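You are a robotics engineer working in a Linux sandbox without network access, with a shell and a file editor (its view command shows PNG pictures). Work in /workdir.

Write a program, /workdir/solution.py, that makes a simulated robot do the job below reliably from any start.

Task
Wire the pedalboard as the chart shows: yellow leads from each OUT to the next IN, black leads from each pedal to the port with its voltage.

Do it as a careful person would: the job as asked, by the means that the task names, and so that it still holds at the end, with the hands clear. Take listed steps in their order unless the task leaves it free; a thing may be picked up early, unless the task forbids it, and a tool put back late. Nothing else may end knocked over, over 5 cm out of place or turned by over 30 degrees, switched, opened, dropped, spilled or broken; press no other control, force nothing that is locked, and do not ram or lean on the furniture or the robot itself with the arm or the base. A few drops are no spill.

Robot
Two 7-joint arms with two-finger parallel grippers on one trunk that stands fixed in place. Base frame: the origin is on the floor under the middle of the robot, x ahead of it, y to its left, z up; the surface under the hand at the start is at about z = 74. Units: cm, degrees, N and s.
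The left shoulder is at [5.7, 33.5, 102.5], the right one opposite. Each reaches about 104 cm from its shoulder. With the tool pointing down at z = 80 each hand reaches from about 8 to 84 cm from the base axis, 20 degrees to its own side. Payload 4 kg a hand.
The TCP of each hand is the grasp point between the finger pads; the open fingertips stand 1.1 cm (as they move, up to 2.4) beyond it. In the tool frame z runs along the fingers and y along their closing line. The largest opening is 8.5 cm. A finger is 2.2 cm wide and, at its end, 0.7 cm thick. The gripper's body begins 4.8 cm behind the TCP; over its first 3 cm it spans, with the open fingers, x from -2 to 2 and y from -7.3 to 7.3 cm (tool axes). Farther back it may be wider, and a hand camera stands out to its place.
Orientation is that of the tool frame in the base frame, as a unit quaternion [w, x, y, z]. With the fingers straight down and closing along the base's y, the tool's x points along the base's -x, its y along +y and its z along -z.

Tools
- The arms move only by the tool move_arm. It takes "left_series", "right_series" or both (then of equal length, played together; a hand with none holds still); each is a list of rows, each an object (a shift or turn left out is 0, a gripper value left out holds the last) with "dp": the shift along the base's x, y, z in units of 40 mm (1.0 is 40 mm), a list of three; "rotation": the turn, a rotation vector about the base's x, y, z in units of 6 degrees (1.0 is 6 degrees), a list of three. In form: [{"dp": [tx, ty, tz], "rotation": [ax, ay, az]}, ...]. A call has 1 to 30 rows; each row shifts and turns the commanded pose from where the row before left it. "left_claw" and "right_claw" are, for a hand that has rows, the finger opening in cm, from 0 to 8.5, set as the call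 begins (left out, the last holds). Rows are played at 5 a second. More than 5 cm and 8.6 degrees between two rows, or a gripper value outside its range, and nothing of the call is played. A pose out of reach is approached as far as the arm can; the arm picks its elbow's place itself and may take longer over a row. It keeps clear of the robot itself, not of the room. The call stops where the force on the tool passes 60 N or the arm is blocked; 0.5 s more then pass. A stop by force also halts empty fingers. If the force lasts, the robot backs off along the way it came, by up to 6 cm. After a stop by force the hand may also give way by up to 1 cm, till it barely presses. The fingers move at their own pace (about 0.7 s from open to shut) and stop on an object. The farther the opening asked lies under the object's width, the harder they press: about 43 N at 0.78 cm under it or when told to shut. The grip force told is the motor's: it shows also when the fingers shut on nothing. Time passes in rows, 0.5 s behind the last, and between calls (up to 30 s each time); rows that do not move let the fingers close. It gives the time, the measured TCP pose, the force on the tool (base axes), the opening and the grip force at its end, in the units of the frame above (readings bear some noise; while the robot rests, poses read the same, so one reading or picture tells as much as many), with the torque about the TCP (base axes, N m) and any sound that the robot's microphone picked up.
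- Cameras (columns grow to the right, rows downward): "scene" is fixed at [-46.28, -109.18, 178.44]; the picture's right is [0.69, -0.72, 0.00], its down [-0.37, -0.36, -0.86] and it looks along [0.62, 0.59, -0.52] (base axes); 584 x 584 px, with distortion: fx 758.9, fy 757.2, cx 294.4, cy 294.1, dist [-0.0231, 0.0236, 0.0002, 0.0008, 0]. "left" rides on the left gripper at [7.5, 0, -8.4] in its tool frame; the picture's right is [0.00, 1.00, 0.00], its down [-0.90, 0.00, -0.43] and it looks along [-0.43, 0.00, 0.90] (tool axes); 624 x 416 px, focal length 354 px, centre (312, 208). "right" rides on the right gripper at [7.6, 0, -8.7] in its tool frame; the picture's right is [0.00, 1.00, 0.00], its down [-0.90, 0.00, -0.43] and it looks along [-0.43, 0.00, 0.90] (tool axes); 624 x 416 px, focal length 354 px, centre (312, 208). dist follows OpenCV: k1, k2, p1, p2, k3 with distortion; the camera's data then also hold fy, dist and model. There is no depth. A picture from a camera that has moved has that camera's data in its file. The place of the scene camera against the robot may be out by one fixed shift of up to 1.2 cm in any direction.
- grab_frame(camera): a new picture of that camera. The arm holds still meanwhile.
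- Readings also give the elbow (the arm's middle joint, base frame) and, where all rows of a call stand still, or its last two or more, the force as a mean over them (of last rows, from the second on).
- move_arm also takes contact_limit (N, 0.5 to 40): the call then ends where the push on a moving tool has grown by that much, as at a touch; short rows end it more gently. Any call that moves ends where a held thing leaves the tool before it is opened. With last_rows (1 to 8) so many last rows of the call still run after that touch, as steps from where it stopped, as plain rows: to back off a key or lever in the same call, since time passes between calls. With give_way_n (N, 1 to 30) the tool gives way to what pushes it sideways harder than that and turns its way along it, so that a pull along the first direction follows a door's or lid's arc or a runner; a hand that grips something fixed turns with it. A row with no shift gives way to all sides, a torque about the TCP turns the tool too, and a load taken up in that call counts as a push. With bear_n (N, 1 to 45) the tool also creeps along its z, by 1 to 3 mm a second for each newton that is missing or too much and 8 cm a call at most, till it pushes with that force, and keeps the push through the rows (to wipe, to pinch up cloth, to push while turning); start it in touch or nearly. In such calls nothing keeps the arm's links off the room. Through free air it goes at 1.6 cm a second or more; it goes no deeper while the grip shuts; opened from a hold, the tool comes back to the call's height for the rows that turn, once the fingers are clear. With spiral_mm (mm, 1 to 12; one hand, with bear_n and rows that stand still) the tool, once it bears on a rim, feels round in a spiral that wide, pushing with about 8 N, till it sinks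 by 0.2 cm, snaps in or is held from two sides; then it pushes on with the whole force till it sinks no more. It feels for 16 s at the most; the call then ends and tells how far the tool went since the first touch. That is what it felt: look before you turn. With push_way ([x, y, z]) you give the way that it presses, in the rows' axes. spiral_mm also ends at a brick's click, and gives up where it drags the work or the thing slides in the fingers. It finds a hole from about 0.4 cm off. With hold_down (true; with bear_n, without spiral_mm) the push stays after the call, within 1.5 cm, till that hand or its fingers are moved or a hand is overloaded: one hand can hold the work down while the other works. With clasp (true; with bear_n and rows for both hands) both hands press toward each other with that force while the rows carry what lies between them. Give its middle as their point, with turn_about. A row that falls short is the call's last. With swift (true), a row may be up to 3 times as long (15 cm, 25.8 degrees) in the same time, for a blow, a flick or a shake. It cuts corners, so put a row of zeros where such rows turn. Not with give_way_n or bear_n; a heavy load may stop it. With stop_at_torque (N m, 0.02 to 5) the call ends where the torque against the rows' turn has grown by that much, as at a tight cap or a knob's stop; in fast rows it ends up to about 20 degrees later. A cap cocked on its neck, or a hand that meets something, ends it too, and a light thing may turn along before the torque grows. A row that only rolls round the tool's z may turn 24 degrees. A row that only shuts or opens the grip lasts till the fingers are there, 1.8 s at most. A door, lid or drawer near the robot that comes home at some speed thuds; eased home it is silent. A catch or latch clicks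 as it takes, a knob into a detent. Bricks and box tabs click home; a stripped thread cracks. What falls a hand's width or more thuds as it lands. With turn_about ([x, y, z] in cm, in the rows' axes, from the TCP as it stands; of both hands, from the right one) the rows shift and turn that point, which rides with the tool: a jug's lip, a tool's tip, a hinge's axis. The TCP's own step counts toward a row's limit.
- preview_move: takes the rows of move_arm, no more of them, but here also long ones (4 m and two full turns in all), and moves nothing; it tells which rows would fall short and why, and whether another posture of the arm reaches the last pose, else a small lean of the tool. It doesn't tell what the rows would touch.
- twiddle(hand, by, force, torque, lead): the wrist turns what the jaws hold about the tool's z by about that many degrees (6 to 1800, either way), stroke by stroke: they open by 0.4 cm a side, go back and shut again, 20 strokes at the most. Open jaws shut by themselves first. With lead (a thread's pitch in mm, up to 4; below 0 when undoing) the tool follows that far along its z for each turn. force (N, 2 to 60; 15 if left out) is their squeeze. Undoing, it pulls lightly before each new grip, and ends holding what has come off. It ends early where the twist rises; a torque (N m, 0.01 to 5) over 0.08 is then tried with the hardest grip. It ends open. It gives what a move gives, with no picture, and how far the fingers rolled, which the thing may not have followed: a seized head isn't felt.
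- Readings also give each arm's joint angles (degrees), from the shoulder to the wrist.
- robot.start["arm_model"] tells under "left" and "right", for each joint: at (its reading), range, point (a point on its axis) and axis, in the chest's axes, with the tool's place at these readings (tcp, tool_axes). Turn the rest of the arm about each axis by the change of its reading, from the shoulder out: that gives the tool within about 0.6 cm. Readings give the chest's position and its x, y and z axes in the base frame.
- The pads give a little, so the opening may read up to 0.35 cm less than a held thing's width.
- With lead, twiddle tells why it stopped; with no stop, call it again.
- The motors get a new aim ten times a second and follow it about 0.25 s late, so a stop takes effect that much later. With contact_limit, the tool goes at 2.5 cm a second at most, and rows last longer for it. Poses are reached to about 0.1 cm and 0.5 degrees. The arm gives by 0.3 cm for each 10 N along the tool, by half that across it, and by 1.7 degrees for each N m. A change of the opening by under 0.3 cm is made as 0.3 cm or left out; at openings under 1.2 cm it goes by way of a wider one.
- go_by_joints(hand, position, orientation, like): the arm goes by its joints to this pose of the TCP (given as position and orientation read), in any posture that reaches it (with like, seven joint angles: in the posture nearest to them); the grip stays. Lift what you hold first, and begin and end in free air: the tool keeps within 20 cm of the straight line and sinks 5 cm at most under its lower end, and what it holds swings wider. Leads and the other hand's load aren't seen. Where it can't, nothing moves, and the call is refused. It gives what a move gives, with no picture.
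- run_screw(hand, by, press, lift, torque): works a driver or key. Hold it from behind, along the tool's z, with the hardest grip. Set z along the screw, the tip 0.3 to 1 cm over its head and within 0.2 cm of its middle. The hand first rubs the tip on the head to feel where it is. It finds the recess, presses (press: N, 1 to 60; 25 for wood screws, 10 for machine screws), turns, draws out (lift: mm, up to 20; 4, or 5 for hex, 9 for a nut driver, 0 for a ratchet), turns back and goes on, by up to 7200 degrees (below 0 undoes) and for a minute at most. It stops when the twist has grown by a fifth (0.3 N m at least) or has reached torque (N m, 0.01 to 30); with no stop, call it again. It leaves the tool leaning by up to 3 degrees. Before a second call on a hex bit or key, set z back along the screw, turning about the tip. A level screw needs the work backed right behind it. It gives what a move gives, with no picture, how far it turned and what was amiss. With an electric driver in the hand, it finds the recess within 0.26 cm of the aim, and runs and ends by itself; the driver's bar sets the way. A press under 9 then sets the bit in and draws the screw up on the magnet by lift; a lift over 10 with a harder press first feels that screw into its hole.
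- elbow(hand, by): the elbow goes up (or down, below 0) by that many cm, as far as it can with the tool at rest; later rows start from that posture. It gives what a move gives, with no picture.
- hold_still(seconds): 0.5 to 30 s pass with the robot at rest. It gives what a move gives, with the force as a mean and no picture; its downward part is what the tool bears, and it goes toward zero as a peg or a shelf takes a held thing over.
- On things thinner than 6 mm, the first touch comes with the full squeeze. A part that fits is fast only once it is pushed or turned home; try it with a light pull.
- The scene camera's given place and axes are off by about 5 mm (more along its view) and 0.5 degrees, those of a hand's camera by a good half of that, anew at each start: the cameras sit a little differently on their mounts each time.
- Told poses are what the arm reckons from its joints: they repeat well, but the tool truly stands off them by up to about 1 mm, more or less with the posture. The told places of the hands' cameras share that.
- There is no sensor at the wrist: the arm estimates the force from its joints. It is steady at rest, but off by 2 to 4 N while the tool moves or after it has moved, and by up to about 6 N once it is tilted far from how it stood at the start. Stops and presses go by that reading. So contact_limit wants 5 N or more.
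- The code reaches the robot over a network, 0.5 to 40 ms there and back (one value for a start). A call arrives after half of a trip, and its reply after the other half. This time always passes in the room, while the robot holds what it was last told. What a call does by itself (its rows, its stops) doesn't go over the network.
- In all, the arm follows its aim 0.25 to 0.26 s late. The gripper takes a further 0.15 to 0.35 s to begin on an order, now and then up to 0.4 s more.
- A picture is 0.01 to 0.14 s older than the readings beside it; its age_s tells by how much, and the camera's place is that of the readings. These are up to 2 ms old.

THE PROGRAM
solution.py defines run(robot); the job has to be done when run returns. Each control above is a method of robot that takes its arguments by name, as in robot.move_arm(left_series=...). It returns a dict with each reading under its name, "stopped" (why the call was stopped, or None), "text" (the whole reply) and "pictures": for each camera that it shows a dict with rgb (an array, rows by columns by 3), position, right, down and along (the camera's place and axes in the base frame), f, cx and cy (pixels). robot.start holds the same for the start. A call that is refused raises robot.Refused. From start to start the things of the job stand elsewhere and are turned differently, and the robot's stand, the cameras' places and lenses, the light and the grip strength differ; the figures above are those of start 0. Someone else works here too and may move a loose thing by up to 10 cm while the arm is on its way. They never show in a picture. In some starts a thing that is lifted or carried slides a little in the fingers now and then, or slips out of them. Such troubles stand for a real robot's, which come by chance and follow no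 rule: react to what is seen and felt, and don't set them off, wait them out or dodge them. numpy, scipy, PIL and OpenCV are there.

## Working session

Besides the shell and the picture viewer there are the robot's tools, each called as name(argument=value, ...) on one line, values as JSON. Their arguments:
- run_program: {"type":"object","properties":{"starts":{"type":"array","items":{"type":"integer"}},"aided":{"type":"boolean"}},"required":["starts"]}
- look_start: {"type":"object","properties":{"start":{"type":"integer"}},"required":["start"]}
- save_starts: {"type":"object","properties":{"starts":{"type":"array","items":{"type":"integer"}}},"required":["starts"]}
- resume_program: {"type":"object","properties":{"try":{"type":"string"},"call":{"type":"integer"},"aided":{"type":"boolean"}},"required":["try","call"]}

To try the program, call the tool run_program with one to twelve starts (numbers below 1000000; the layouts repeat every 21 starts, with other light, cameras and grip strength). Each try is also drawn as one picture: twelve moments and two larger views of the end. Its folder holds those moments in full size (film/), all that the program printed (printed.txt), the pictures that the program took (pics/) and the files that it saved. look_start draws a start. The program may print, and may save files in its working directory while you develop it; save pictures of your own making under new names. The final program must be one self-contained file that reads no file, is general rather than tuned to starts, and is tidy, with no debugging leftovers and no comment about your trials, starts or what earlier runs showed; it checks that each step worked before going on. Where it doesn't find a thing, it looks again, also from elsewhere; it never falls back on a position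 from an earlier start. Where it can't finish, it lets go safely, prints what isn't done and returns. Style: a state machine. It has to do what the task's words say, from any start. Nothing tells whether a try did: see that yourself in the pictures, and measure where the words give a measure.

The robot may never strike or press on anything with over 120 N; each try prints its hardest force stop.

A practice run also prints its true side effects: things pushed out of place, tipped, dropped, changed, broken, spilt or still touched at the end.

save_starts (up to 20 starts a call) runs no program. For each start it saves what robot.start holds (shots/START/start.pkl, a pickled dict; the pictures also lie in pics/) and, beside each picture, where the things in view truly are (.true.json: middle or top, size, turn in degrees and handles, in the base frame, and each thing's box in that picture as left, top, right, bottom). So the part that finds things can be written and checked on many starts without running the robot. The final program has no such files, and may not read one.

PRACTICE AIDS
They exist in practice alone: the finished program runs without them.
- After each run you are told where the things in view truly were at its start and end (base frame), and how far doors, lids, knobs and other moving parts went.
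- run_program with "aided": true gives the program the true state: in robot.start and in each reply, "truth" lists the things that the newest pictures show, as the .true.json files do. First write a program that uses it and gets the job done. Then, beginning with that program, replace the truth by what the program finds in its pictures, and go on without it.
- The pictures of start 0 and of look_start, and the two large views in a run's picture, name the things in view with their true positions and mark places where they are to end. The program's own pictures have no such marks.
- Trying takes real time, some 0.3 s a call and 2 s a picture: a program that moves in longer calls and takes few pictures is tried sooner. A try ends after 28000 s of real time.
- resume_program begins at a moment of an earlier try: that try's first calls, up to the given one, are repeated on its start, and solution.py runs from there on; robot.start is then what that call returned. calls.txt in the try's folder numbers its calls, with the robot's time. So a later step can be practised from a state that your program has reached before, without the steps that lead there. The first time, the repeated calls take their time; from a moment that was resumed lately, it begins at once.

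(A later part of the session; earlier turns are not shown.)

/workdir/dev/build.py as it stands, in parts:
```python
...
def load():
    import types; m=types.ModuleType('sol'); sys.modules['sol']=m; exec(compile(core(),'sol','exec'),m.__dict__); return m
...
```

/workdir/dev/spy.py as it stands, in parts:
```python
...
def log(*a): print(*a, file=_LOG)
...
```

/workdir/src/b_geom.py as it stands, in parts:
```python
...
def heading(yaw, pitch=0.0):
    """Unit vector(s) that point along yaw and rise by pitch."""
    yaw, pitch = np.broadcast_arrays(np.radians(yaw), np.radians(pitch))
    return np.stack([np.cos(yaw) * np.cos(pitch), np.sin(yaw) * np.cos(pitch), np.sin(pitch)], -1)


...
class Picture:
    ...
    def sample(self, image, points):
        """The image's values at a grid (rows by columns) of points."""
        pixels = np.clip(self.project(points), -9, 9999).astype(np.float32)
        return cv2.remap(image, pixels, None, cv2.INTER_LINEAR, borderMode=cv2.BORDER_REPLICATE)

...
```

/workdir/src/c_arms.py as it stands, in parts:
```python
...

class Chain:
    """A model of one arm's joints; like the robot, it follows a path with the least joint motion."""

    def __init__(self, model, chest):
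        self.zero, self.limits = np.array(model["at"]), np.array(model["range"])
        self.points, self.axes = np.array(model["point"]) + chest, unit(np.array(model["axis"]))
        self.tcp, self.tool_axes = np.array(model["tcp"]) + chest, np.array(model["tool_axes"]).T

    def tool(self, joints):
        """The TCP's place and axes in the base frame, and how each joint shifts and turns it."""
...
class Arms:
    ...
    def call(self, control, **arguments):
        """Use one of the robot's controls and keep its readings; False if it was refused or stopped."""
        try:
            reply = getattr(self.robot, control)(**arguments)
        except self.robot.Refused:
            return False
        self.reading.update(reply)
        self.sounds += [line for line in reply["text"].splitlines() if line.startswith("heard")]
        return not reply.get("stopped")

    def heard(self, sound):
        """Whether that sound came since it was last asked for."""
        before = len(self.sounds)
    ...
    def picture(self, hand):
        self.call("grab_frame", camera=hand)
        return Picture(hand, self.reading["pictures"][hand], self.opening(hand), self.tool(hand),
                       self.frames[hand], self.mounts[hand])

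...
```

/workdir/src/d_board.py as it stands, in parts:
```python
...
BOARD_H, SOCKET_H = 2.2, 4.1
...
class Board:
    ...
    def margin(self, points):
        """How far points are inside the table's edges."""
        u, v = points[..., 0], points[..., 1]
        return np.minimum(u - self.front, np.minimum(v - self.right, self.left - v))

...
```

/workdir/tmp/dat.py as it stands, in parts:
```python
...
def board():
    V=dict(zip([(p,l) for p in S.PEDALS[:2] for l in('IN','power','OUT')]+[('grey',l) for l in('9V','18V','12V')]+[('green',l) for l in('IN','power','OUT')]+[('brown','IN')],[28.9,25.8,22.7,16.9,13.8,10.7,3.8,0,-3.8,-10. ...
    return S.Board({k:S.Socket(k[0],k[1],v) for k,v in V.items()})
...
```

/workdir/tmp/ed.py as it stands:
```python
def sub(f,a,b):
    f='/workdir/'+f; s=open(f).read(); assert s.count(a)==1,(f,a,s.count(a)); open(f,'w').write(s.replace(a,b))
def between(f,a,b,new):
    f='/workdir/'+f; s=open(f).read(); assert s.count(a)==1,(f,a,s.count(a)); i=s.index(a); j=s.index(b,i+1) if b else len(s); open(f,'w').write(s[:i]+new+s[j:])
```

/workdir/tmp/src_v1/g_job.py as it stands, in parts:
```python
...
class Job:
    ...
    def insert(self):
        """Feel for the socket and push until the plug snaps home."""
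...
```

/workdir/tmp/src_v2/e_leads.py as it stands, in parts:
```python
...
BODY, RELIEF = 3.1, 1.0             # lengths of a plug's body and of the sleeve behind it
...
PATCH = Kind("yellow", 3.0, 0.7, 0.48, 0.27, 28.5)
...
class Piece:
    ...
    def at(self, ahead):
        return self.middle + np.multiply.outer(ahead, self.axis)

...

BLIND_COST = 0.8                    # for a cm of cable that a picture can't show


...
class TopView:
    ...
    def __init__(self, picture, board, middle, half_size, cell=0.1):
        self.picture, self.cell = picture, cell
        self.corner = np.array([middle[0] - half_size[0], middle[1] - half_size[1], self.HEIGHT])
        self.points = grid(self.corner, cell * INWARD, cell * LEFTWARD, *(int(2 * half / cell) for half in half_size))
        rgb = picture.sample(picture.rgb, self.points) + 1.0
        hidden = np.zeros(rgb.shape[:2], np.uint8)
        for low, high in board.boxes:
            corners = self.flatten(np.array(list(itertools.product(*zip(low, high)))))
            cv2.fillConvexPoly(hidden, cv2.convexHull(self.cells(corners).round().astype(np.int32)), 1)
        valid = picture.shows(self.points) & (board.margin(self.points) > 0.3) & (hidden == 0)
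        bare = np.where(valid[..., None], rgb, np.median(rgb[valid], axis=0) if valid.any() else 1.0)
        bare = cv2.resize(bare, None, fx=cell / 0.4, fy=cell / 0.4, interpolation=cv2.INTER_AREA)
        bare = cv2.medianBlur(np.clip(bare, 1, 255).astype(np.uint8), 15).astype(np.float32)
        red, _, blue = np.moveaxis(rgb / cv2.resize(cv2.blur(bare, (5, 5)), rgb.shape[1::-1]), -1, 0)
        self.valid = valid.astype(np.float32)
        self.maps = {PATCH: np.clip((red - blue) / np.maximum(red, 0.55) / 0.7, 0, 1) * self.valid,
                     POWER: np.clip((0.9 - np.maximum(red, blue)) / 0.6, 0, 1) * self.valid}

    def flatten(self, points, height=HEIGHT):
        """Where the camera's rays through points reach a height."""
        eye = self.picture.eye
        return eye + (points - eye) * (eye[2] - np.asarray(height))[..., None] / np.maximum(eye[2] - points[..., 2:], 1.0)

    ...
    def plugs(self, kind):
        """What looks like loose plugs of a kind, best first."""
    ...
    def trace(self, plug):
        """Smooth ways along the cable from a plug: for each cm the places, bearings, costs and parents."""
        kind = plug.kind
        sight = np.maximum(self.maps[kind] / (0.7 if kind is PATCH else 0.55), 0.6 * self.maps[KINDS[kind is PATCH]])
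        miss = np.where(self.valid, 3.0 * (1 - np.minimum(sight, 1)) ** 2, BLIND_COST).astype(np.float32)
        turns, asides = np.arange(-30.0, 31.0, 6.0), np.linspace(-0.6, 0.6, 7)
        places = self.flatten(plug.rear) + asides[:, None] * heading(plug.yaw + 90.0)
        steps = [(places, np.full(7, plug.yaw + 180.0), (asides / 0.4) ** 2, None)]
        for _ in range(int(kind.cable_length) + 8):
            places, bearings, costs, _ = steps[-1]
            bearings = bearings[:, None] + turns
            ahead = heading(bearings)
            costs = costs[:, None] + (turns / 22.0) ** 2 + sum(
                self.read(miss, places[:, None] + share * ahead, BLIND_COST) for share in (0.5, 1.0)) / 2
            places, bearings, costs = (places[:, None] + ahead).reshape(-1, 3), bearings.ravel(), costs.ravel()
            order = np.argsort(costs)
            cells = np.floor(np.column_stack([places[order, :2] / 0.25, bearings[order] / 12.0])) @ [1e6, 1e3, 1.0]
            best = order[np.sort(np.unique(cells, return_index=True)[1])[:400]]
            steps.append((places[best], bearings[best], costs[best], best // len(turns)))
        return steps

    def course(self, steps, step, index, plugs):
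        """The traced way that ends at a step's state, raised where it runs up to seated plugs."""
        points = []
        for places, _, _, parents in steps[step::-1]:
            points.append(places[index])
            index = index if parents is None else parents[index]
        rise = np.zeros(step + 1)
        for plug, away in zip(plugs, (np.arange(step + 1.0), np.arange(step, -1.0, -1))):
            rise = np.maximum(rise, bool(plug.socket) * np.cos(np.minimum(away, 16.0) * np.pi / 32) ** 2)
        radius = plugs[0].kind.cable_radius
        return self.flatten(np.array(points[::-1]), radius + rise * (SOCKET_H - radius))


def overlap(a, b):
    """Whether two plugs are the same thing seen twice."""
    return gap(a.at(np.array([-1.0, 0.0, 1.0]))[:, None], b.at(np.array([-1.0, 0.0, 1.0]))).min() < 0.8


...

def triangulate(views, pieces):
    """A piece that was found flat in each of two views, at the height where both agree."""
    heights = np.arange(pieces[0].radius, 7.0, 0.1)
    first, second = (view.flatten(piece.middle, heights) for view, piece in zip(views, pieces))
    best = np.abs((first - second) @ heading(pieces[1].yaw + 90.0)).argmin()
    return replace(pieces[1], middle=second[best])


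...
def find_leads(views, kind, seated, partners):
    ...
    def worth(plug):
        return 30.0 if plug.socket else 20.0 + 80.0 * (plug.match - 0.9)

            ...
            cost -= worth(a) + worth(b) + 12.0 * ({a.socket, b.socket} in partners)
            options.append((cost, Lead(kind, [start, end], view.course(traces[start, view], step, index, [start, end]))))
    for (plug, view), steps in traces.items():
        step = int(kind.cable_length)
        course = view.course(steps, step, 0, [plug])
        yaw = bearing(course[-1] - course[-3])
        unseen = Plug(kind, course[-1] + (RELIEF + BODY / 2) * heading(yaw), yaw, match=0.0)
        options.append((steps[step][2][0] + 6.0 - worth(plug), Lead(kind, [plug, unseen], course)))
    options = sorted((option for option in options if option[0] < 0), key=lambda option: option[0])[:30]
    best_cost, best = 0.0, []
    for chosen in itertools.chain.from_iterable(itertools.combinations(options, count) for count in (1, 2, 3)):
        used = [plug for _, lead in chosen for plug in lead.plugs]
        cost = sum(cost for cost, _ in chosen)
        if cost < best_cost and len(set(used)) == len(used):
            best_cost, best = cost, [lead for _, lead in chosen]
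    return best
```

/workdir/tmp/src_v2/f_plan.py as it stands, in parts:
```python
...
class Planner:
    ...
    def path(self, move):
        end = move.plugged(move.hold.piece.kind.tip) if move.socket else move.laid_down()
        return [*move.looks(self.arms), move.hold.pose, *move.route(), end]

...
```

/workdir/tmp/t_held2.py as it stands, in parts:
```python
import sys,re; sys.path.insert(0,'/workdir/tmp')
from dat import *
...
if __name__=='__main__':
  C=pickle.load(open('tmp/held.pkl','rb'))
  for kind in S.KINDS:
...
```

```bash
cd /workdir; python3 tmp/br.py $(ls runs | grep 017_)
```

```text
== 017_start0
1 rB(-7,-40,y-87)t-34>(-14,-53,y-96) | 2 rB(-5,-36,y-111)t-24>(-9,-53,y-96) | 3 lY(-2,45,y87)>(-10,52,y101) | 4 lY(-8,9,y-93)t28>greenIN rock ? | 5 rYc(-15,20,y-85)t-24>(-9,-44,y-85) ? | 6 rY(-12,-36,y-86)R>(-14,14,y99) !LOOK ? | 7 rYc(-13,-20,y240)t24T>(-14,32,y240) STOP !CARRY ? | 8 lYc(-20,-7,y156)T>(-4,11,y156) !CARRY THUD ? | 9 lY(-13,15,y138)T>(-9,16,y88) ? | 10 lY(-10,17,y112)t12>blueOUT spi ? | 11 rY(-18,-26,y130)TR>(-15,5,y86) THUD ? | 12 lYc(-4,13,y25)t12>(-13,19,y117) !LOOK ? | 13 lYc(-7,11,y47)>(-11,10,y120) POP ? | 14 lY(-9,16,y58)t12>blueOUT ? | 15 rBc(-1,-39,y91)t24>(-16,-12,y91) ? | 16 rBc(-7,-21,y43)>(-12,-8,y97) !GRASP ? | 17 rBc(-5,-20,y51)t24>(-13,-3,y97) ? | 18 rB(-11,-34,y-87)>(-8,-49,y-84) ? | 19 lB(-10,-9,y100)t-24>(-14,25,y94) THUD ? | 20 rB(-16,-11,y-99)R>(-9,-25,y-83) ? | 21 lB(-13,9,y112)t12>red9V ? | 22 lB(-12,-4,y-78)t12>grey9V ? | 23 lBc(-14,3,y64)>(-14,7,y93) ? | 24 lBc(-15,7,y82)>(-15,3,y92) ? | 25 lBc(-15,5,y65)>(-15,12,y93) ? | 26 lBc(-14,15,y45)>(-8,11,y79) ? | 27 lBc(-14,5,y52)>(-15,17,y52) ? | 28 rB(-18,-6,y-71)t12>grey12V spi ? | 29 lB(-5,25,y72)t12>blue12V !LOOK ? | 30 lB(-5,25,y72)t20>blue12V POP rock rock rock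 !SEAT ? | 31 lYc(-6,11,y69)>(-12,16,y119) STOP !CARRY POP ? | 32 lY(-13,13,y44)t12>blueOUT spi ? | 33 lB(-5,24,y48)t12>red9V STOP !CARRY ? | 34 lB(-9,26,y58)t20>red9V ? | 35 lB(-5,15,y-5)t6>blue12V spi ? ?
== 017_start1
1 rB(-16,-49,y-111)>(-16,-53,y-105) | 2 rB(-16,-41,y-87)>(-13,-58,y-93) | 3 lY(-4,40,y73)>(-12,50,y99) | 4 rY(-4,-4,y-97)R>(-7,-58,y-92) | 5 rY(-9,6,y-82)t12>greenIN | 6 lY(-19,12,y98)t12>blueOUT spi ? | 7 lY(-6,18,y-84)t12>blueIN rock rock rock !SEAT | 8 lY@(-2,16,y0)t12>blueIN ? | 9 lY(-17,40,y92)t12>redOUT spi | 10 lB(-15,-4,y94)>(-16,26,y95) | 11 lB(-16,26,y95)t12>red9V spi | 12 rB(-13,-4,y-83)t12>grey9V spi rock rock rock !SEAT | 13 lB(-3,3,y-28)t20>grey9V !LOOK | 14 rB(-2,3,y-28)t20>grey9V !LOOK | 15 lBc(-6,5,y-43)>(-14,-1,y-100) !LOOK | 16 lB(-2,3,y-29)t20>grey9V !LOOK | 17 rB(-3,3,y-28)t20>grey9V !LOOK | 18 rBc(-6,5,y-40)>(-13,4,y-98) !LOOK | 19 lBc(-9,9,y-54)t24>(-13,9,y-103) | 20 lB(-14,3,y-45)t12>grey9V spi | 21 rB(-13,-14,y88)t20>blue12V spi | 22 rB(-13,-16,y-85)t12>grey12V spi | 23 rB(-6,-17,y76)t12>grey18V | 24 rB(-14,-30,y-88)R>(-9,-31,y-87) STOP !GRASP | 25 rBc(-13,-16,y-87)>(-8,-17,y-87) | 26 rY(-7,-53,y-82)>(-9,-55,y-83) | 27 rBc(-11,-20,y-101)t24>(-6,-21,y-101) | 28 rB(-13,-29,y-107)R>(-16,-31,y-103) !GRASP | 29 rBc(-12,-13,y-82)>(-8,-12,y-82) | 30 rY(-10,-52,y-91)>(-13,-55,y-93) | 31 rBc(-10,-17,y-78)>(-12,-14,y-78) | 32 rB(-12,-27,y-88)R>(-16,-26,y-105) | 33 rB(-17,-27,y-89)t12>green18V spi rock rock rock !SEAT | 34 rB(-2,-17,y-5)t20>green18V | 35 rY(-13,-21,y89)t20>greenOUT | 36 rY(-19,-40,y-99)t20>brownIN
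== 017_start15
1 rB(-7,-35,y-96)R>(-9,-55,y-96) ? | 2 rBc(-11,-31,y-88)>(-7,-46,y-88) ? | 3 lY(-4,45,y94)>(-7,51,y100) ? | 4 rY(-5,2,y-96)t-12>(-15,-55,y-95) ? | 5 lY(-7,39,y87)>(-12,51,y94) ? | 6 rY(-11,6,y-81)t12>greenIN rock rock rock ? | 7 rY(-20,11,y104)t12>blueOUT rock rock rock ? | 8 lY(-10,19,y-86)t12>blueIN spi ? | 9 lY(-18,40,y97)t12>redOUT spi ? | 10 rB(-14,-15,y93)t20>red9V spi ? | 11 rYc(-17,-28,y-89)>(-15,-51,y-91) ? | 12 rB(-14,-6,y-97)t12>grey9V spi rock rock rock !SEAT ? | 13 rB(-5,-0,y-57)t20>grey9V spi ? | 14 rB(-5,-19,y84)R>(-13,2,y95) | 15 rB(-13,2,y92)t12>blue12V spi | 16 rB(-10,-17,y-75)R>(-16,-16,y-104) | 17 rB(-16,-17,y-100)t12>grey12V spi rock rock rock !SEAT | 18 rB@(-2,-5,y0)t12>grey12V | 19 rBc(-11,-13,y87)>(-13,-10,y94) | 20 rB(-13,-6,y97)t20>grey18V spi rock rock rock !SEAT | 21 rBc(-6,0,y33)>(-8,-4,y78) !LOOK | 22 rBc(-6,0,y33)t12>(-11,-15,y79) ? | 23 rBc(-11,-10,y40)>(-16,-6,y40) | 24 rBc(-12,-3,y13)t12>(-11,-21,y73) ? | 25 rY(-14,-22,y83)t20>greenOUT rock rock ? | 26 rY(-19,-40,y-101)t20>brownIN rock ? | 27 rB(-9,-22,y33)t6>grey18V spi ? | 28 rBc(-6,11,y9)>(-13,-27,y-97) POP | 29 rB(-14,-31,y193)T>(-16,26,y103) | 30 lBc(-18,19,y90)>(-14,21,y100) | 31 rB(-14,25,y108)t12>blue12V | 32 rB(-16,-14,y-269)T>(-13,-31,y-97) | 33 rB(-15,-30,y-70)t12>green18V spi
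== 017_start18
1 rB(-11,-39,y-88)>(-10,-54,y-88) | 2 rBc(-6,-44,y-93)>(-7,-49,y-94) | 3 lY(-2,44,y80)>(-7,54,y99) | 4 rY(-6,9,y-80)>(-13,-54,y-91) | 5 lY(-13,31,y95)>(-13,53,y94) | 6 rY(-10,6,y86)t12>blueOUT spi rock | 7 rY(-17,-12,y-90)R>(-9,-15,y-87) | 8 rY(-10,-12,y-71)t12>greenIN spi | 9 lY(-10,20,y-84)t12>blueIN rock rock rock !SEAT | 10 lY@(-2,18,y0)t12>blueIN | 11 lY(-18,41,y97)t12>redOUT spi | 12 lB(-17,2,y92)t12>red9V spi | 13 rB(-16,-2,y-90)t12>grey9V spi | 14 rB(-5,-17,y85)R>(-7,-15,y90) | 15 rB(-7,-15,y87)t20>blue12V spi rock rock rock !SEAT | 16 lBc(-10,15,y51)t-12>(-14,7,y97) | 17 lB(-11,15,y73)R>(-16,15,y105) | 18 lB(-16,16,y98)t12>blue12V spi | 19 rB(-9,-14,y-73)t12>grey12V spi | 20 rB(-12,-17,y91)t12>grey18V | 21 rB(-12,-28,y-83)R>(-9,-30,y-88) | 22 rB(-9,-29,y-82)t12>green18V spi !SEAT | 23 rB(-5,-18,y-22)t20>green18V spi | 24 rY(-15,-20,y100)t20>greenOUT rock | 25 rY(-19,-39,y-97)t20>brownIN rock rock
== 017_start3
1 rB(-5,-45,y-82)>(-6,-54,y-86) | 2 rY(-4,-3,y-85)R>(-12,-54,y-92) | 3 rY(-12,4,y-90)t12>greenIN rock | 4 lYc(-15,2,y108)>(-12,4,y108) !GRASP | 5 rYc(-14,-1,y129)T>(-9,1,y129) | 6 lYc(-14,7,y79)>(-9,8,y88) !GRASP | 7 lY(-15,16,y91)R>(-11,17,y92) | 8 lY(-11,16,y82)t12>blueOUT spi rock rock rock !SEAT | 9 lY@(-3,12,y0)t12>blueOUT rock | 10 lY(-17,10,y-91)t12>blueIN | 11 lY(-18,41,y93)t12>redOUT spi | 12 lB(-18,-4,y93)t6>red9V spi | 13 rB(-18,-2,y-94)t12>grey9V spi | 14 rB(-14,-7,y91)t20>blue12V spi rock rock rock !SEAT | 15 lBc(-10,15,y37)t24>(-15,9,y87) | 16 lBc(-14,10,y60)>(-10,7,y80) | 17 lBc(-12,5,y73)>(-16,4,y73) | 18 lB(-11,14,y76)R>(-17,14,y92) | 19 lB(-18,14,y79)t12>blue12V spi rock rock rock !SEAT | 20 lBc(-8,15,y45)>(-16,9,y87) | 21 lB(-14,15,y62)t20>blue12V spi rock rock rock !SEAT | 22 lBc(-10,13,y60)>(-17,24,y60) | 23 rB(-16,-4,y-76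)t12>grey12V spi | 24 lB(-17,18,y-3)t12>blue12V spi | 25 rB(-9,-16,y93)t12>grey18V spi rock rock rock !SEAT | 26 rB@(-2,1,y0)t12>grey18V rock rock rock !SEAT | 27 rB@(-2,1,y0)t12>grey18V rock rock rock !SEAT | 28 rB@(-2,1,y0)t12>(-10,1,y0) | 29 rBc(-16,-1,y47)>(-7,-8,y83) | 30 rBc(-12,-3,y52)t12>(-14,-9,y102) | 31 rB(-17,4,y122)t20>grey18V spi | 32 rB(-9,-27,y-73)t12>green18V spi | 33 rY(-12,-21,y94)t20>greenOUT rock | 34 rY(-19,-39,y-98)t20>brownIN rock
== 017_start6
1 lB(-7,-39,y-91)t-44T>(-10,-42,y-96) | 2 lY(-11,15,y-91)t-44T>(-13,-43,y-91) | 3 lYc(-3,45,y-94)>(-8,43,y-94) | 4 lYc(-5,25,y-74)t12>(-7,22,y-90) | 5 lY(-8,14,y-94)t12>greenIN | 6 lYc(-14,15,y102)T>(-11,17,y102) | 7 lY(-13,25,y81)t12>blueOUT spi | 8 lY(-16,20,y-92)t12>blueIN | 9 lY(-16,52,y90)t6>redOUT | 10 lB(-15,9,y84)t12>red9V spi | 11 lBc(-13,15,y-110)>(-11,18,y-94) | 12 lB(-11,9,y-74)t12>grey9V !CARRY STOP STOP STOP STOP STOP STOP STOP ? | 13 lB(-9,12,y-39)t20>grey9V STOP !LOOK STOP STOP STOP STOP STOP STOP STOP ? | 14 lB(-9,12,y-38)t12>grey9V STOP !LOOK STOP STOP STOP STOP STOP STOP STOP ? | 15 lB(-9,12,y-38)t6>grey9V STOP !LOOK STOP | 16 lBc(-13,15,y-47)>(-12,11,y-94) | 17 lB(-12,7,y-86)t20>grey9V rock rock rock !SEAT STOP ? | 18 lB(-2,14,y-22)t20>grey9V !LOOK ? | 19 lBc(-10,20,y-54)>(-15,13,y-54) ? | 20 lB(-9,8,y-51)t6>grey9V spi ? | 21 lB(-16,10,y92)T>(-16,6,y94) ? | 22 lB(-16,6,y94)T>(-16,18,y93) ? | 23 lB(-16,18,y92)t-12>(-16,23,y92) ? | 24 lB(-16,23,y93)t-12>(-9,23,y81) ? | 25 lB(-9,23,y83)t-44T>(-16,30,y93) STOP !CARRY ? | 26 lB(-16,24,y92)t-12T>(-16,36,y92) ? | 27 lB(-15,-0,y-89)t12>grey12V spi STOP ? | 28 lB(-16,36,y93)t-44>(-9,38,y87) ? | 29 lB(-9,38,y93)t-24>(-7,32,y83) ? | 30 lB(-7,32,y55)t6>blue12V spi ? | 31 lB(-6,-5,y83)>(-7,-1,y86) ? | 32 lB(-7,-1,y84)t12>grey18V spi rock ? | 33 lB(-11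,-18,y-83)R>(-7,-19,y-84) !GRASP ? | 34 lBc(-12,-3,y-87)>(-11,2,y-87) ? | 35 lB(-9,-14,y-58)t12>green18V ? | 36 lY(-13,-11,y92)T>(-16,-10,y95) ? | 37 lY(-16,-10,y96)T>(-16,-6,y95) ? TIME LIMIT
== 017_start7
1 rB(-15,-47,y-96)>(-16,-53,y-97) | 2 rB(-9,-45,y-92)>(-9,-55,y-91) | 3 rY(-12,2,y-90)>(-12,-58,y-90) | 4 rY(-7,3,y-90)t6>greenIN | 5 lY(-7,26,y73)>(-10,50,y85) | 6 lY(-9,15,y73)t12>blueOUT spi | 7 lY(-12,17,y-91)t12>blueIN spi | 8 lY(-16,40,y90)t12>redOUT rock rock | 9 lB(-18,0,y87)t12>red9V spi | 10 rB(-16,-4,y-91)t12>grey9V | 11 rB(-12,-17,y84)t20>blue12V | 12 rB(-12,-18,y-92)R>(-16,-17,y-103) STOP !CARRY | 13 rB(-15,-17,y-95)t12>grey12V | 14 rY(-9,-43,y-85)R>(-16,-58,y-100) | 15 rB(-8,-19,y91)t12>grey18V rock | 16 rB(-11,-32,y-80)R>(-16,-31,y-103) !LOOK | 17 rBc(-10,-16,y-102)>(-14,-13,y-102) | 18 rBc(-13,-22,y-81)t24>(-9,-22,y-87) | 19 rB(-10,-32,y-87)t12>green18V | 20 rY(-11,-26,y84)t20>greenOUT | 21 rYc(-19,-35,y-105)>(-10,-40,y-91) | 22 rY(-10,-42,y-76)t20>brownIN
== 017_start9
1 rB(-6,-43,y-89)>(-8,-52,y-91) | 2 rY(-8,5,y-99)t-12>(-16,-56,y-94) | 3 rY(-13,-2,y-88)t12>greenIN spi | 4 lY(-16,42,y89)>(-16,55,y94) | 5 lY(-14,15,y85)t12>blueOUT rock rock !SEAT | 6 lY@(-3,12,y0)t12>blueOUT rock rock !SEAT | 7 lY(-9,15,y56)t20>blueOUT | 8 lY(-16,22,y-91)t12>blueIN | 9 lY(-20,41,y104)t12>redOUT | 10 lB(-17,1,y100)t12>red9V spi | 11 rY(-16,-31,y-91)>(-16,-53,y-94) | 12 lB(-13,-4,y-95)t12>grey9V | 13 rBc(-8,-40,y71)t24>(-16,-27,y71) !CARRY | 14 rBc(-9,-21,y23)>(-16,1,y23) ? | 15 rB(-6,-15,y90)>(-14,-4,y98) ? | 16 lB(-13,-4,y95)t12>blue12V !LOOK ? | 17 lB(-13,-4,y94)t6>blue12V !LOOK ? | 18 lBc(-13,-8,y94)>(-14,5,y98) ? | 19 lB(-15,10,y99)t20>blue12V ? | 20 lB(-13,-14,y-83)t12>grey12V ? | 21 rY(-14,-21,y83)t20>greenOUT spi rock ? | 22 rYc(-19,-16,y-174)t12T>(-2,-40,y-174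) !LOOK ? ?
```

```bash
cd /workdir; grep -h "'bear_n': 9" runs/017_*/log.txt | sed 's/.*STOP//' | sed 's/[0-9.]\+/N/g' | sort | uniq -c | sort -rn | cut -c1-330; echo; grep -h "STOP" runs/017_*/log.txt | grep -v bear_n | sed 's/.*STOP//' | sed 's/[0-9.]\+/N/g' | cut -c1-220| sort | uniq -c | sort -rn; ls runs/017_start0 | grep -v pkl; cat runs/017_start0/printed.txt | head -30
```

```text
     14  stopped in row N (left hand): it sank and bears again, or is held from two sides; the commanded pose is now the measured one ['the left tool went since the first touch: [N, N, N]']
      7  stopped in row N (right hand): it sank and bears again, or is held from two sides; the commanded pose is now the measured one ['the right tool went since the first touch: [N, N, N]']
      4  stopped in row N (left hand): it sank and bears again, or is held from two sides; the commanded pose is now the measured one ['the left tool went since the first touch: [N, N, -N]', 'heard: snap']
      4    #N t=N move r[-N -N N] [N N N] opN F[-N N N] q[-N N -N N -N -N -N] {'bear_n': N}  ['the right tool went since the first touch: [N, -N, N]']
      3  stopped in row N (right hand): it sank and bears again, or is held from two sides; the commanded pose is now the measured one ['the right tool went since the first touch: [N, -N, N]']
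      3  stopped in row N (left hand): it sank and bears again, or is held from two sides; the commanded pose is now the measured one ['the left tool went since the first touch: [N, N, N]', 'heard: snap']
      3  stopped in row N (left hand): it sank and bears again, or is held from two sides; the commanded pose is now the measured one ['the left tool went since the first touch: [N, -N, N]']
      2  stopped in row N (left hand): it sank and bears again, or is held from two sides; the commanded pose is now the measured one ['the left tool went since the first touch: [N, N, -N]']
      2    #N t=N move r[-N N N] [N N N] opN F[-N N N] q[N N -N N -N -N -N] {'bear_n': N}  ['the right tool went since the first touch: [N, -N, N]']
      2    #N t=N move r[-N -N N] [N N N] opN F[-N N N] q[-N N -N N -N -N -N] {'bear_n': N}  ['the right tool went since the first touch: [N, -N, -N]']
      2    #N t=N move r[-N -N N] [N N -N] opN F[-N N -N] q[-N N -N N -N -N -N] {'bear_n': N}  ['the right tool went since the first touch: [N, N, N]']
      1  stopped in row N (right hand): it sank and bears again, or is held from two sides; the commanded pose is now the measured one ['the right tool went since the first touch: [N, N, -N]']
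      1  stopped in row N (right hand): it sank and bears again, or is held from two sides; the commanded pose is now the measured one ['the right tool went since the first touch: [N, -N, N]', 'heard: snap']
      1  stopped in row N (right hand): it sank and bears again, or is held from two sides; the commanded pose is now the measured one ['the right tool went since the first touch: [N, -N, -N]']
      1  stopped in row N (right hand): it sank and bears again, or is held from two sides; the commanded pose is now the measured one ['the right tool went since the first touch: [N, -N, -N]', 'heard: snap']
      1  stopped in row N (left hand): it sank and bears again, or is held from two sides; the commanded pose is now the measured one ['the left tool went since the first touch: [N, -N, N]', 'heard: snap']
      1  stopped in row N (left hand): it sank and bears again, or is held from two sides; the commanded pose is now the measured one ['the left tool went since the first touch: [N, -N, -N]']
      1    #N t=N move r[-N N N] [N N -N] opN F[-N N -N] q[N N -N N -N -N -N] {'bear_n': N}  ['the right tool went since the first touch: [N, -N, -N]']
      1    #N t=N move r[-N N N] [N N -N] opN F[-N -N -N] q[N N -N N -N -N -N] {'bear_n': N}  ['the right tool went since the first touch: [N, N, N]']
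      1    #N t=N move r[-N N N] [N N -N] opN F[-N -N -N] q[N N -N N -N -N -N] {'bear_n': N}  ['the right tool went since the first touch: [N, N, -N]']
      1    #N t=N move r[-N -N N] [N N N] opN F[-N N N] q[N N -N N -N -N -N] {'bear_n': N}  ['the right tool went since the first touch: [N, -N, N]']

     95  stopped in row N (right hand): the force on the tool changed by as much as was asked; the commanded pose now lies on the row's line, as far alon 
     70  stopped in row N (left hand): the force on the tool changed by as much as was asked; the commanded pose now lies on the row's line, as far along 
     61  stopped in row N (right hand): the force on the tool changed by as much as was asked; the commanded pose now lies on the row's line, as far along 
     58  stopped in row N (left hand): the force on the tool changed by as much as was asked; the commanded pose now lies on the row's line, as far along  
     25  stopped in row N (left hand): the force on the tool passed its limit at N N (the readings are from after the stop); the commanded pose is now th 
     24  stopped in row N (right hand): the force on the tool changed by as much as was asked; the commanded pose now lies on the row's line, as far along ['heard: snap']
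     22  stopped in row N (left hand): the force on the tool changed by as much as was asked; the commanded pose now lies on the row's line, as far along  ['heard: snap']
      4  stopped in row N (left hand): the arm was blocked; the commanded pose is now the measured one 
      2  stopped in row N (right hand): the held thing left the tool; the commanded pose is now the measured one 
      2  stopped in row N (left hand): the held thing left the tool; the commanded pose is now the measured one 
      1  stopped in row N (right hand): the arm was blocked; the commanded pose is now the measured one 
      1  stopped in row N (left hand): the force on the tool changed by as much as was asked; the commanded pose now lies on the row's line, as far along  ['heard: pop']
calls.txt
film
film.png
log.txt
pics
printed.txt
solution.py
Not done: yellow lead between red OUT and blue IN.
Not done: black lead between grey 18V and green 18V.
Not done: yellow lead between green OUT and brown IN.
moves 37 setbacks 9 plugged 6 open 3 sim 1233 wall 2345
```

```bash
cd /workdir; cat tmp/lg.py; python3 tmp/lg.py 017_start7 9-11 | cut -c1-260
```

```text
import sys,re
# lg.py run [brief|ins|from-to move]
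run=sys.argv[1]; mode=sys.argv[2] if len(sys.argv)>2 else 'brief'
L=open(f'/workdir/runs/{run}/log.txt').read().split('\n')
def clean(l,q=False):
    l=re.sub(r'"(left|right) joints allow[^"]*",? ?','',l).replace('[]','').replace('the commanded pose','cmd').replace('the force on the tool changed by as much as was asked','touch')
    l=re.sub(r'; cmd.*?(\[|$)',r' \1',l)
    l=l.replace("'contact_limit'",'cl').replace("'bear_n'",'bear').replace('it sank and bears again, or is held from two sides','sank').replace(' move ',' ').replace('   #','#')
    return (l if q else re.sub(r' q\[[^]]*\]','',l))[:250].rstrip()
if mode=='brief':
    for i,l in enumerate(L):
        if l.startswith('MOVE'): print(clean(l).split(' (')[0].replace('turn0 ','').replace('turn-0 ','').replace('roll0 ','')+(' '+l[l.rfind('('):] if '-> lay' in l else ''))
        elif l.startswith(('Trace','TIME','NOTE')) or 'SETBACK' in l or 'ok=False' in l or 'REFUSED' in l or 'pop' in l or ('STOP' in l and 'contact_limit' not in l and 'bear_n' not in l): print('    ',clean(l)[:170])
elif mode=='ins':
    for l in L:
        if l.startswith('MOVE'): mv=l
        if l.startswith('   seen'): seen=l; first=True
        if 'bear_n' in l:
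            if first: print(mv.split(' (')[0][:14],mv.split('-> ')[1].split(' (')[0],seen.split('(')[1]); first=False
            print('   ',clean(l)[:200])
else:
    a,b=(map(int,mode.split('-'))) if '-' in mode else (int(mode),)*2; on=False
    for l in L:
        if l.startswith('MOVE'): on=a<=int(l.split()[1])<=b
        if on and not(' -> ' in l and 'cpu' in l and 'SETBACK' not in l): print(clean(l,len(sys.argv)>3))
MOVE 9 left black Plug(-17.96 0.42 0.55 y87 p0 m0.96) tilt12 turn0 roll0 -> red 9V (-13 10 y90) (-13 18 y90) (-5 25 y0) (-4 25 y0)
#184 t=265.4 l[-25.11 -2.14 15.33] [87 12 0] op1.91 F[1 0 1] r[-28.69 -37.04 35.85] [0 5 0] op2.25 F[1 0 1]
#185 pic 56 left LOOK
#186 t=266.6 l[-17.93 -1.05 9.52] [87 12 0] op1.91 F[-1 0 0] r[-28.72 -37.04 35.85] [0 5 0] op2.25 F[1 -1 1]
#187 pic 57 left LOOK
   seen Plug(-17.94 0.34 0.55 y87 p0 m0.95)
#188 t=267.9 l[-17.99 -0.31 4.24] [87 12 0] op1.91 F[1 0 2]
#189 t=270.8 l[-17.95 -0.36 2.72] [87 12 0] op1.91 F[0 0 2] {cl: 6.0} STOP stopped in row 11 (left hand): touch
#190 t=271.5 l[-17.96 -0.35 2.82] [87 12 0] op1.91 F[1 -2 1]
#191 t=272.6 l[-17.95 -0.35 2.82] [87 12 0] op1.07 F[1 -1 1]
#192 t=277.5 l[-4.56 25.03 6.2 ] [0 12 0] op1.07 F[-1 0 2]
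#193 pic 58 left ENTER
#194 t=278.4 l[-3.7 25.02 6.12] [0 12 0] op1.07 F[-1 -1 0]
#195 t=280.0 l[-3.05 24.99 6.22] [0 12 0] op1.07 F[0 -1 1] {cl: 7.0} STOP stopped in row 4 (left hand): touch
#196 t=287.3 l[-2.58 24.98 6.33] [0 11 1] op1.07 F[-2 0 0] {bear: 9.0} STOP stopped in row 3 (left hand): sank ['the left tool went since the first touch: [0.45, 0.0, 0.13]']
#197 t=289.2 l[-2.05 24.96 6.3 ] [0 10 1] op1.07 F[-2 0 1] {cl: 22.0} STOP stopped in row 6 (left hand): touch ['heard: snap']
#198 t=290.3 l[-1.98 24.94 6.31] [0 11 1] op1.95 F[1 -1 0]
#199 t=292.0 l[-4.03 24.99 15.33] [0 11 1] op1.95 F[1 -1 0]
#200 t=292.7 l[-3.47 25.05 18.76] [0 12 0] op1.95 F[2 0 1] r[-28.71 -37.04 35.86] [0 5 0] op2.25 F[3 -2 -1]
#201 pic 59 left INSPECT
   plugged {} 5
#202 t=294.9 l[-24.96 18.38 40.95] [0 8 0] op1.95 F[1 0 -1] r[-24.98 -27.64 40.97] [0 8 0] op2.25 F[0 0 0]
#203 pic 60 left SURVEY
#204 pic 61 right SURVEY
S9 edges [-20.8  56.8 -62.4] ok=True
      yellow Plug(-14.29 -25.53 0.70 y99 p0 m0.95) Plug(-11.87 -57.89 0.70 y-90 p0 m0.98)
      black red 9V(-1.55 25.02 4.10 y0 p0 m1.00) Plug(-16.43 -3.63 0.55 y-91 p0 m0.94)
      black Plug(-8.19 -17.94 0.55 y89 p0 m0.95) Plug(-8.90 -54.78 0.55 y-93 p0 m0.93)
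      black Plug(-16.35 -53.32 0.55 y-98 p0 m0.94) Plug(-11.69 -16.72 0.55 y84 p0 m0.94)
#205 t=297.8 go_b l[-24.97 18.36 40.9 ] [0 8 0] op1.95 F[0 0 -2]
MOVE 10 right black Plug(-16.43 -3.63 0.55 y-91 p0 m0.94) tilt12 turn0 roll0 -> grey 9V (-12 -0 y-45) (-5 3 y0) (-4 3 y0)
#207 t=300.9 l[-28.45 50.83 36.11] [0 5 0] op1.95 F[1 -3 0] r[-23.35 -0.69 15.34] [-91 12 0] op1.91 F[-1 -2 0]
#208 pic 62 right LOOK
#209 t=302.1 l[-28.51 50.76 36.11] [0 5 0] op1.95 F[-1 -2 0] r[-16.45 -2.11 9.52] [-91 12 0] op1.91 F[0 -2 1]
#210 pic 63 right LOOK
   seen Plug(-16.35 -3.75 0.55 y-92 p0 m0.88)
#211 t=303.4 r[-16.29 -3.15 4.24] [-92 12 0] op1.91 F[0 -1 0]
#212 t=306.3 r[-16.27 -3.07 2.48] [-92 12 0] op1.91 F[0 -2 2] {cl: 6.0} STOP stopped in row 11 (right hand): touch
#213 t=307.0 r[-16.34 -3.17 2.58] [-92 12 0] op1.91 F[1 -1 1]
#214 t=308.3 r[-16.34 -3.16 2.59] [-92 12 0] op1.07 F[1 -1 1]
#215 t=312.2 r[-4.6 3.21 6.25] [0 12 0] op1.07 F[1 -2 -1]
#216 pic 64 right ENTER
#217 t=313.1 r[-3.76 3.13 6.04] [0 12 0] op1.07 F[-2 -3 1]
#218 t=314.4 r[-2.81 3.29 6.13] [0 12 0] op1.11 F[-6 -1 1] {cl: 7.0}
#219 t=316.4 r[-2.04 3.31 6.11] [0 10 0] op1.11 F[-24 -5 5] {cl: 22.0}  ['heard: snap']
#220 t=317.9 r[-2.03 3.3 6.1 ] [0 10 0] op1.89 F[-1 -2 0]
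#221 t=319.6 r[-2.67 3.08 15.07] [0 12 0] op1.89 F[1 0 -2]
#222 t=320.3 l[-28.51 50.74 36.11] [0 5 0] op1.95 F[0 -1 -1] r[-3.56 3.13 18.73] [0 12 0] op1.89 F[1 -1 1]
#223 pic 65 right INSPECT
   plugged {} 6
#224 t=322.8 l[-24.96 18.44 40.97] [0 8 0] op1.95 F[0 -1 -1] r[-24.95 -27.64 41.02] [0 8 0] op1.89 F[2 -2 0]
#225 pic 66 left SURVEY
#226 pic 67 right SURVEY
S10 edges [-20.8  56.8 -62.4] ok=True
      yellow Plug(-12.06 -58.01 0.70 y-90 p0 m0.97) Plug(-14.42 -25.66 0.70 y99 p0 m0.94)
      black Plug(-8.35 -18.11 0.55 y89 p0 m0.95) Plug(-9.11 -54.90 0.55 y-93 p0 m0.94)
      black Plug(-16.53 -53.43 0.55 y-98 p0 m0.94) Plug(-11.82 -16.89 0.55 y84 p0 m0.94)
MOVE 11 right black Plug(-11.82 -16.89 0.55 y84 p0 m0.94) tilt20 turn0 roll0 -> blue 12V (-9 -7 y90) (-9 6 y90) (-5 13 y0) (-4 13 y0)
#228 t=327.4 l[-28.5 50.81 36.11] [-1 5 0] op1.95 F[1 0 2] r[-19.21 -20.55 15.14] [84 20 0] op1.89 F[1 -1 1]
#229 pic 68 right LOOK
#230 t=328.7 l[-28.46 50.77 36.13] [-1 5 0] op1.95 F[1 0 1] r[-11.86 -19.53 9.37] [84 20 0] op1.89 F[0 -1 0]
#231 pic 69 right LOOK
   seen Plug(-11.46 -16.37 0.03 y86 p8 m0.93)
#232 t=330.2 r[-11.6 -17.66 4.28] [87 28 0] op1.89 F[1 -2 0]
#233 t=333.2 r[-11.47 -17.69 2.52] [87 28 0] op1.89 F[1 -1 1] {cl: 6.0} STOP stopped in row 11 (right hand): touch
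#234 t=333.9 r[-11.49 -17.7 2.64] [87 28 0] op1.89 F[1 -1 0]
#235 t=335.2 r[-11.49 -17.7 2.65] [87 28 0] op1.11 F[1 -1 0]
#236 t=340.5 r[-4.77 13.22 6.92] [0 20 0] op1.11 F[1 -2 0]
#237 pic 70 right ENTER
#238 t=341.4 r[-3.92 13.1 6.84] [0 20 0] op1.11 F[0 -2 0]
#239 t=342.8 r[-3.12 13.29 6.76] [0 20 0] op1.11 F[-4 -1 0] {cl: 7.0}
#240 t=344.9 r[-2.26 13.32 6.5 ] [0 19 -1] op1.07 F[7 1 -4] {cl: 22.0} STOP stopped in row 7 (right hand): touch ['heard: snap']
#241 t=346.5 r[-2.26 13.32 6.51] [0 19 -1] op1.95 F[1 0 0]
#242 t=348.4 r[-4.66 13.5 15.55] [0 18 -1] op1.95 F[1 -1 -1]
#243 t=349.3 l[-28.45 50.77 36.14] [-1 5 0] op1.95 F[0 -1 0] r[-5.52 13.01 18.3 ] [0 20 0] op1.95 F[2 -1 0]
#244 pic 71 right INSPECT
   plugged {} 7
#245 t=352.4 l[-25.1 18.34 40.91] [0 8 0] op1.95 F[1 -1 0] r[-24.96 -27.56 40.98] [0 8 0] op1.95 F[2 0 -1]
#246 pic 72 left SURVEY
#247 pic 73 right SURVEY
S11 edges [-20.8  56.8 -62.4] ok=True
      yellow Plug(-9.44 -43.41 0.70 y-87 p0 m0.95) Plug(-12.61 -11.12 0.70 y102 p0 m0.96)
      black Plug(-8.93 -54.78 0.55 y-92 p0 m0.95) Plug(-8.25 -17.95 0.55 y89 p0 m0.94)
      black blue 12V(-1.55 13.09 4.10 y0 p0 m1.00) Plug(-12.04 -18.15 0.55 y-92 p0 m0.91)
#248 t=356.1 go_b r[-24.93 -27.54 40.97] [0 8 0] op1.95 F[0 -2 -1]
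```

```bash
cd /workdir; cp -r src tmp/src_v25; cat > tmp/e1.py <<'EOF'
import sys; sys.path.insert(0,'/workdir/tmp')
from ed import *
# ---- arms
sub('src/c_arms.py','''class Chain:
    """A model''','''class Snagged(Exception):
    """A hand was stopped by a force that nothing it did should cause."""


class Chain:
    """A model''')
sub('src/c_arms.py','''        self.sounds += [line for line in reply["text"].splitlines() if line.startswith("heard")]
        return not reply.get("stopped")
''','''        self.sounds += [line for line in reply["text"].splitlines() if line.startswith("heard")]
        if "passed its limit" in (reply.get("stopped") or ""):
            raise Snagged
        return not reply.get("stopped")
''')
# ---- leads
sub('src/e_leads.py','''BLIND_COST = 0.8                    # for a cm of cable that a picture can't show
''','''BLIND_COST, OVERHANG_COST = 0.8, 0.35       # for a cm of cable that a picture can't show, or that is off the table
''')
sub('src/e_leads.py','''        self.valid = valid.astype(np.float32)
''','''        self.valid = valid.astype(np.float32)
        self.blind_cost = np.where(board.margin(self.points) > 0.3, BLIND_COST, OVERHANG_COST)
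''')
sub('src/e_leads.py','''** 2, BLIND_COST).astype(np.float32)''','''** 2, self.blind_cost).astype(np.float32)''')
between('src/e_leads.py','''        rise = np.zeros(step + 1)
''','''def overlap(a, b):''','''        flat, radius = np.array(points[::-1]), plugs[0].kind.cable_radius
        rise = np.zeros(step + 1)
        for plug, away in zip(plugs, (np.arange(step + 1.0), np.arange(step, -1.0, -1))):
            rise = np.maximum(rise, bool(plug.socket) * np.cos(np.minimum(away, 16.0) * np.pi / 32) ** 2)
        course = self.flatten(flat, radius + rise * (SOCKET_H - radius))
        if len(plugs) == 2 and all(plug.socket for plug in plugs):      # a loop stands out from its plugs and sags
            for _ in range(3):
                course = self.flatten(flat, np.maximum(SOCKET_H - ((course[:, 0] + BODY + RELIEF) / 7.4) ** 2, radius))
        return course


''')
sub('src/e_leads.py','''def triangulate(views, pieces):''','''def slide_of(plug, picture):
    """How far ahead of its expected place a held plug is, by the front rim of its body; 0 if that doesn't show."""
    ahead, around = np.arange(-1.4, 1.41, 0.04), np.linspace(-0.8, 0.8, 15)
    back = np.outer(np.cos(around), heading(plug.yaw, plug.pitch + 90.0)) + np.outer(np.sin(around), heading(plug.yaw + 90.0))
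    colours = picture.sample(picture.rgb, plug.at(BODY / 2 - 0.1 + ahead)[:, None] + plug.radius * back).mean(1) + 8.0
    strength = colours[:, :2].min(1) / colours[:, 2] if plug.kind is PATCH else 1.0 / colours.max(1)
    fall = np.convolve(np.log(strength), [-1, -1, -1, 0, 1, 1, 1], "valid") / 3
    rim = np.argmax(fall * np.exp(-ahead[3:-3] ** 2 / 2))
    return ahead[3 + rim] if fall[rim] > 0.25 else 0.0


def triangulate(views, pieces):''')
sub('src/e_leads.py','''        return 30.0 if plug.socket else 20.0 + 80.0 * (plug.match - 0.9)''','''        return 100.0 if plug.socket else 20.0 + 80.0 * (plug.match - 0.9)''')
sub('src/e_leads.py','''    options = sorted((option for option in options if option[0] < 0), key=lambda option: option[0])[:30]
''','''    options = [option for option in options if option[0] < 0]
''')
EOF
python3 tmp/e1.py; cat > tmp/t_slide.py <<'EOF'
import sys,re; sys.path.insert(0,'/workdir/tmp')
from dat import *
from dataclasses import replace
import t_held2
C=pickle.load(open('tmp/held.pkl','rb'))
for kind in S.KINDS:
    R=[]
    for c in C:
        if c['guess'].kind!=kind: continue
        p=c['p']; p.rgb=p.rgb.astype(np.float32); g=replace(c['guess'],kind=kind); t=c['truth']
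        s=[S.slide_of(replace(g,middle=g.at(d)),p)+d for d in (0,-0.7,0.7)]
        e=(t['tip']-t['mouth'])[0]-(g.tip-c['socket'].mouth)[0] if t and t['mouth'] is not None else np.nan
        R.append([*s,e])
    R=np.array(R); print(kind.name,len(R),'slide',np.round(np.percentile(R[:,0],[0,5,50,95,100]),2),'zeros',(R[:,0]==0).sum(),'offset runs differ',(np.abs(R[:,1:3]-R[:,:1])>0.12).sum(0))
    ok=~np.isnan(R[:,3]); print('  err',np.round(np.percentile((R[:,0]-R[:,3])[ok],[0,5,50,95,100]),2),'raw',np.round(np.percentile(-R[ok,3],[0,5,50,95,100]),2))
EOF
python3 tmp/t_slide.py
```

```text
yellow 44 slide [-0.64 -0.39 -0.16  0.08  0.16] zeros 0 offset runs differ [1 2]
  err [-0.75 -0.52 -0.16 -0.02  0.05] raw [-0.44 -0.29 -0.03  0.16  0.2 ]
black 58 slide [-0.48 -0.44 -0.1   0.18  0.64] zeros 0 offset runs differ [0 1]
  err [-0.32 -0.3  -0.14  0.17  0.18] raw [-0.47 -0.34 -0.03  0.14  0.32]
```

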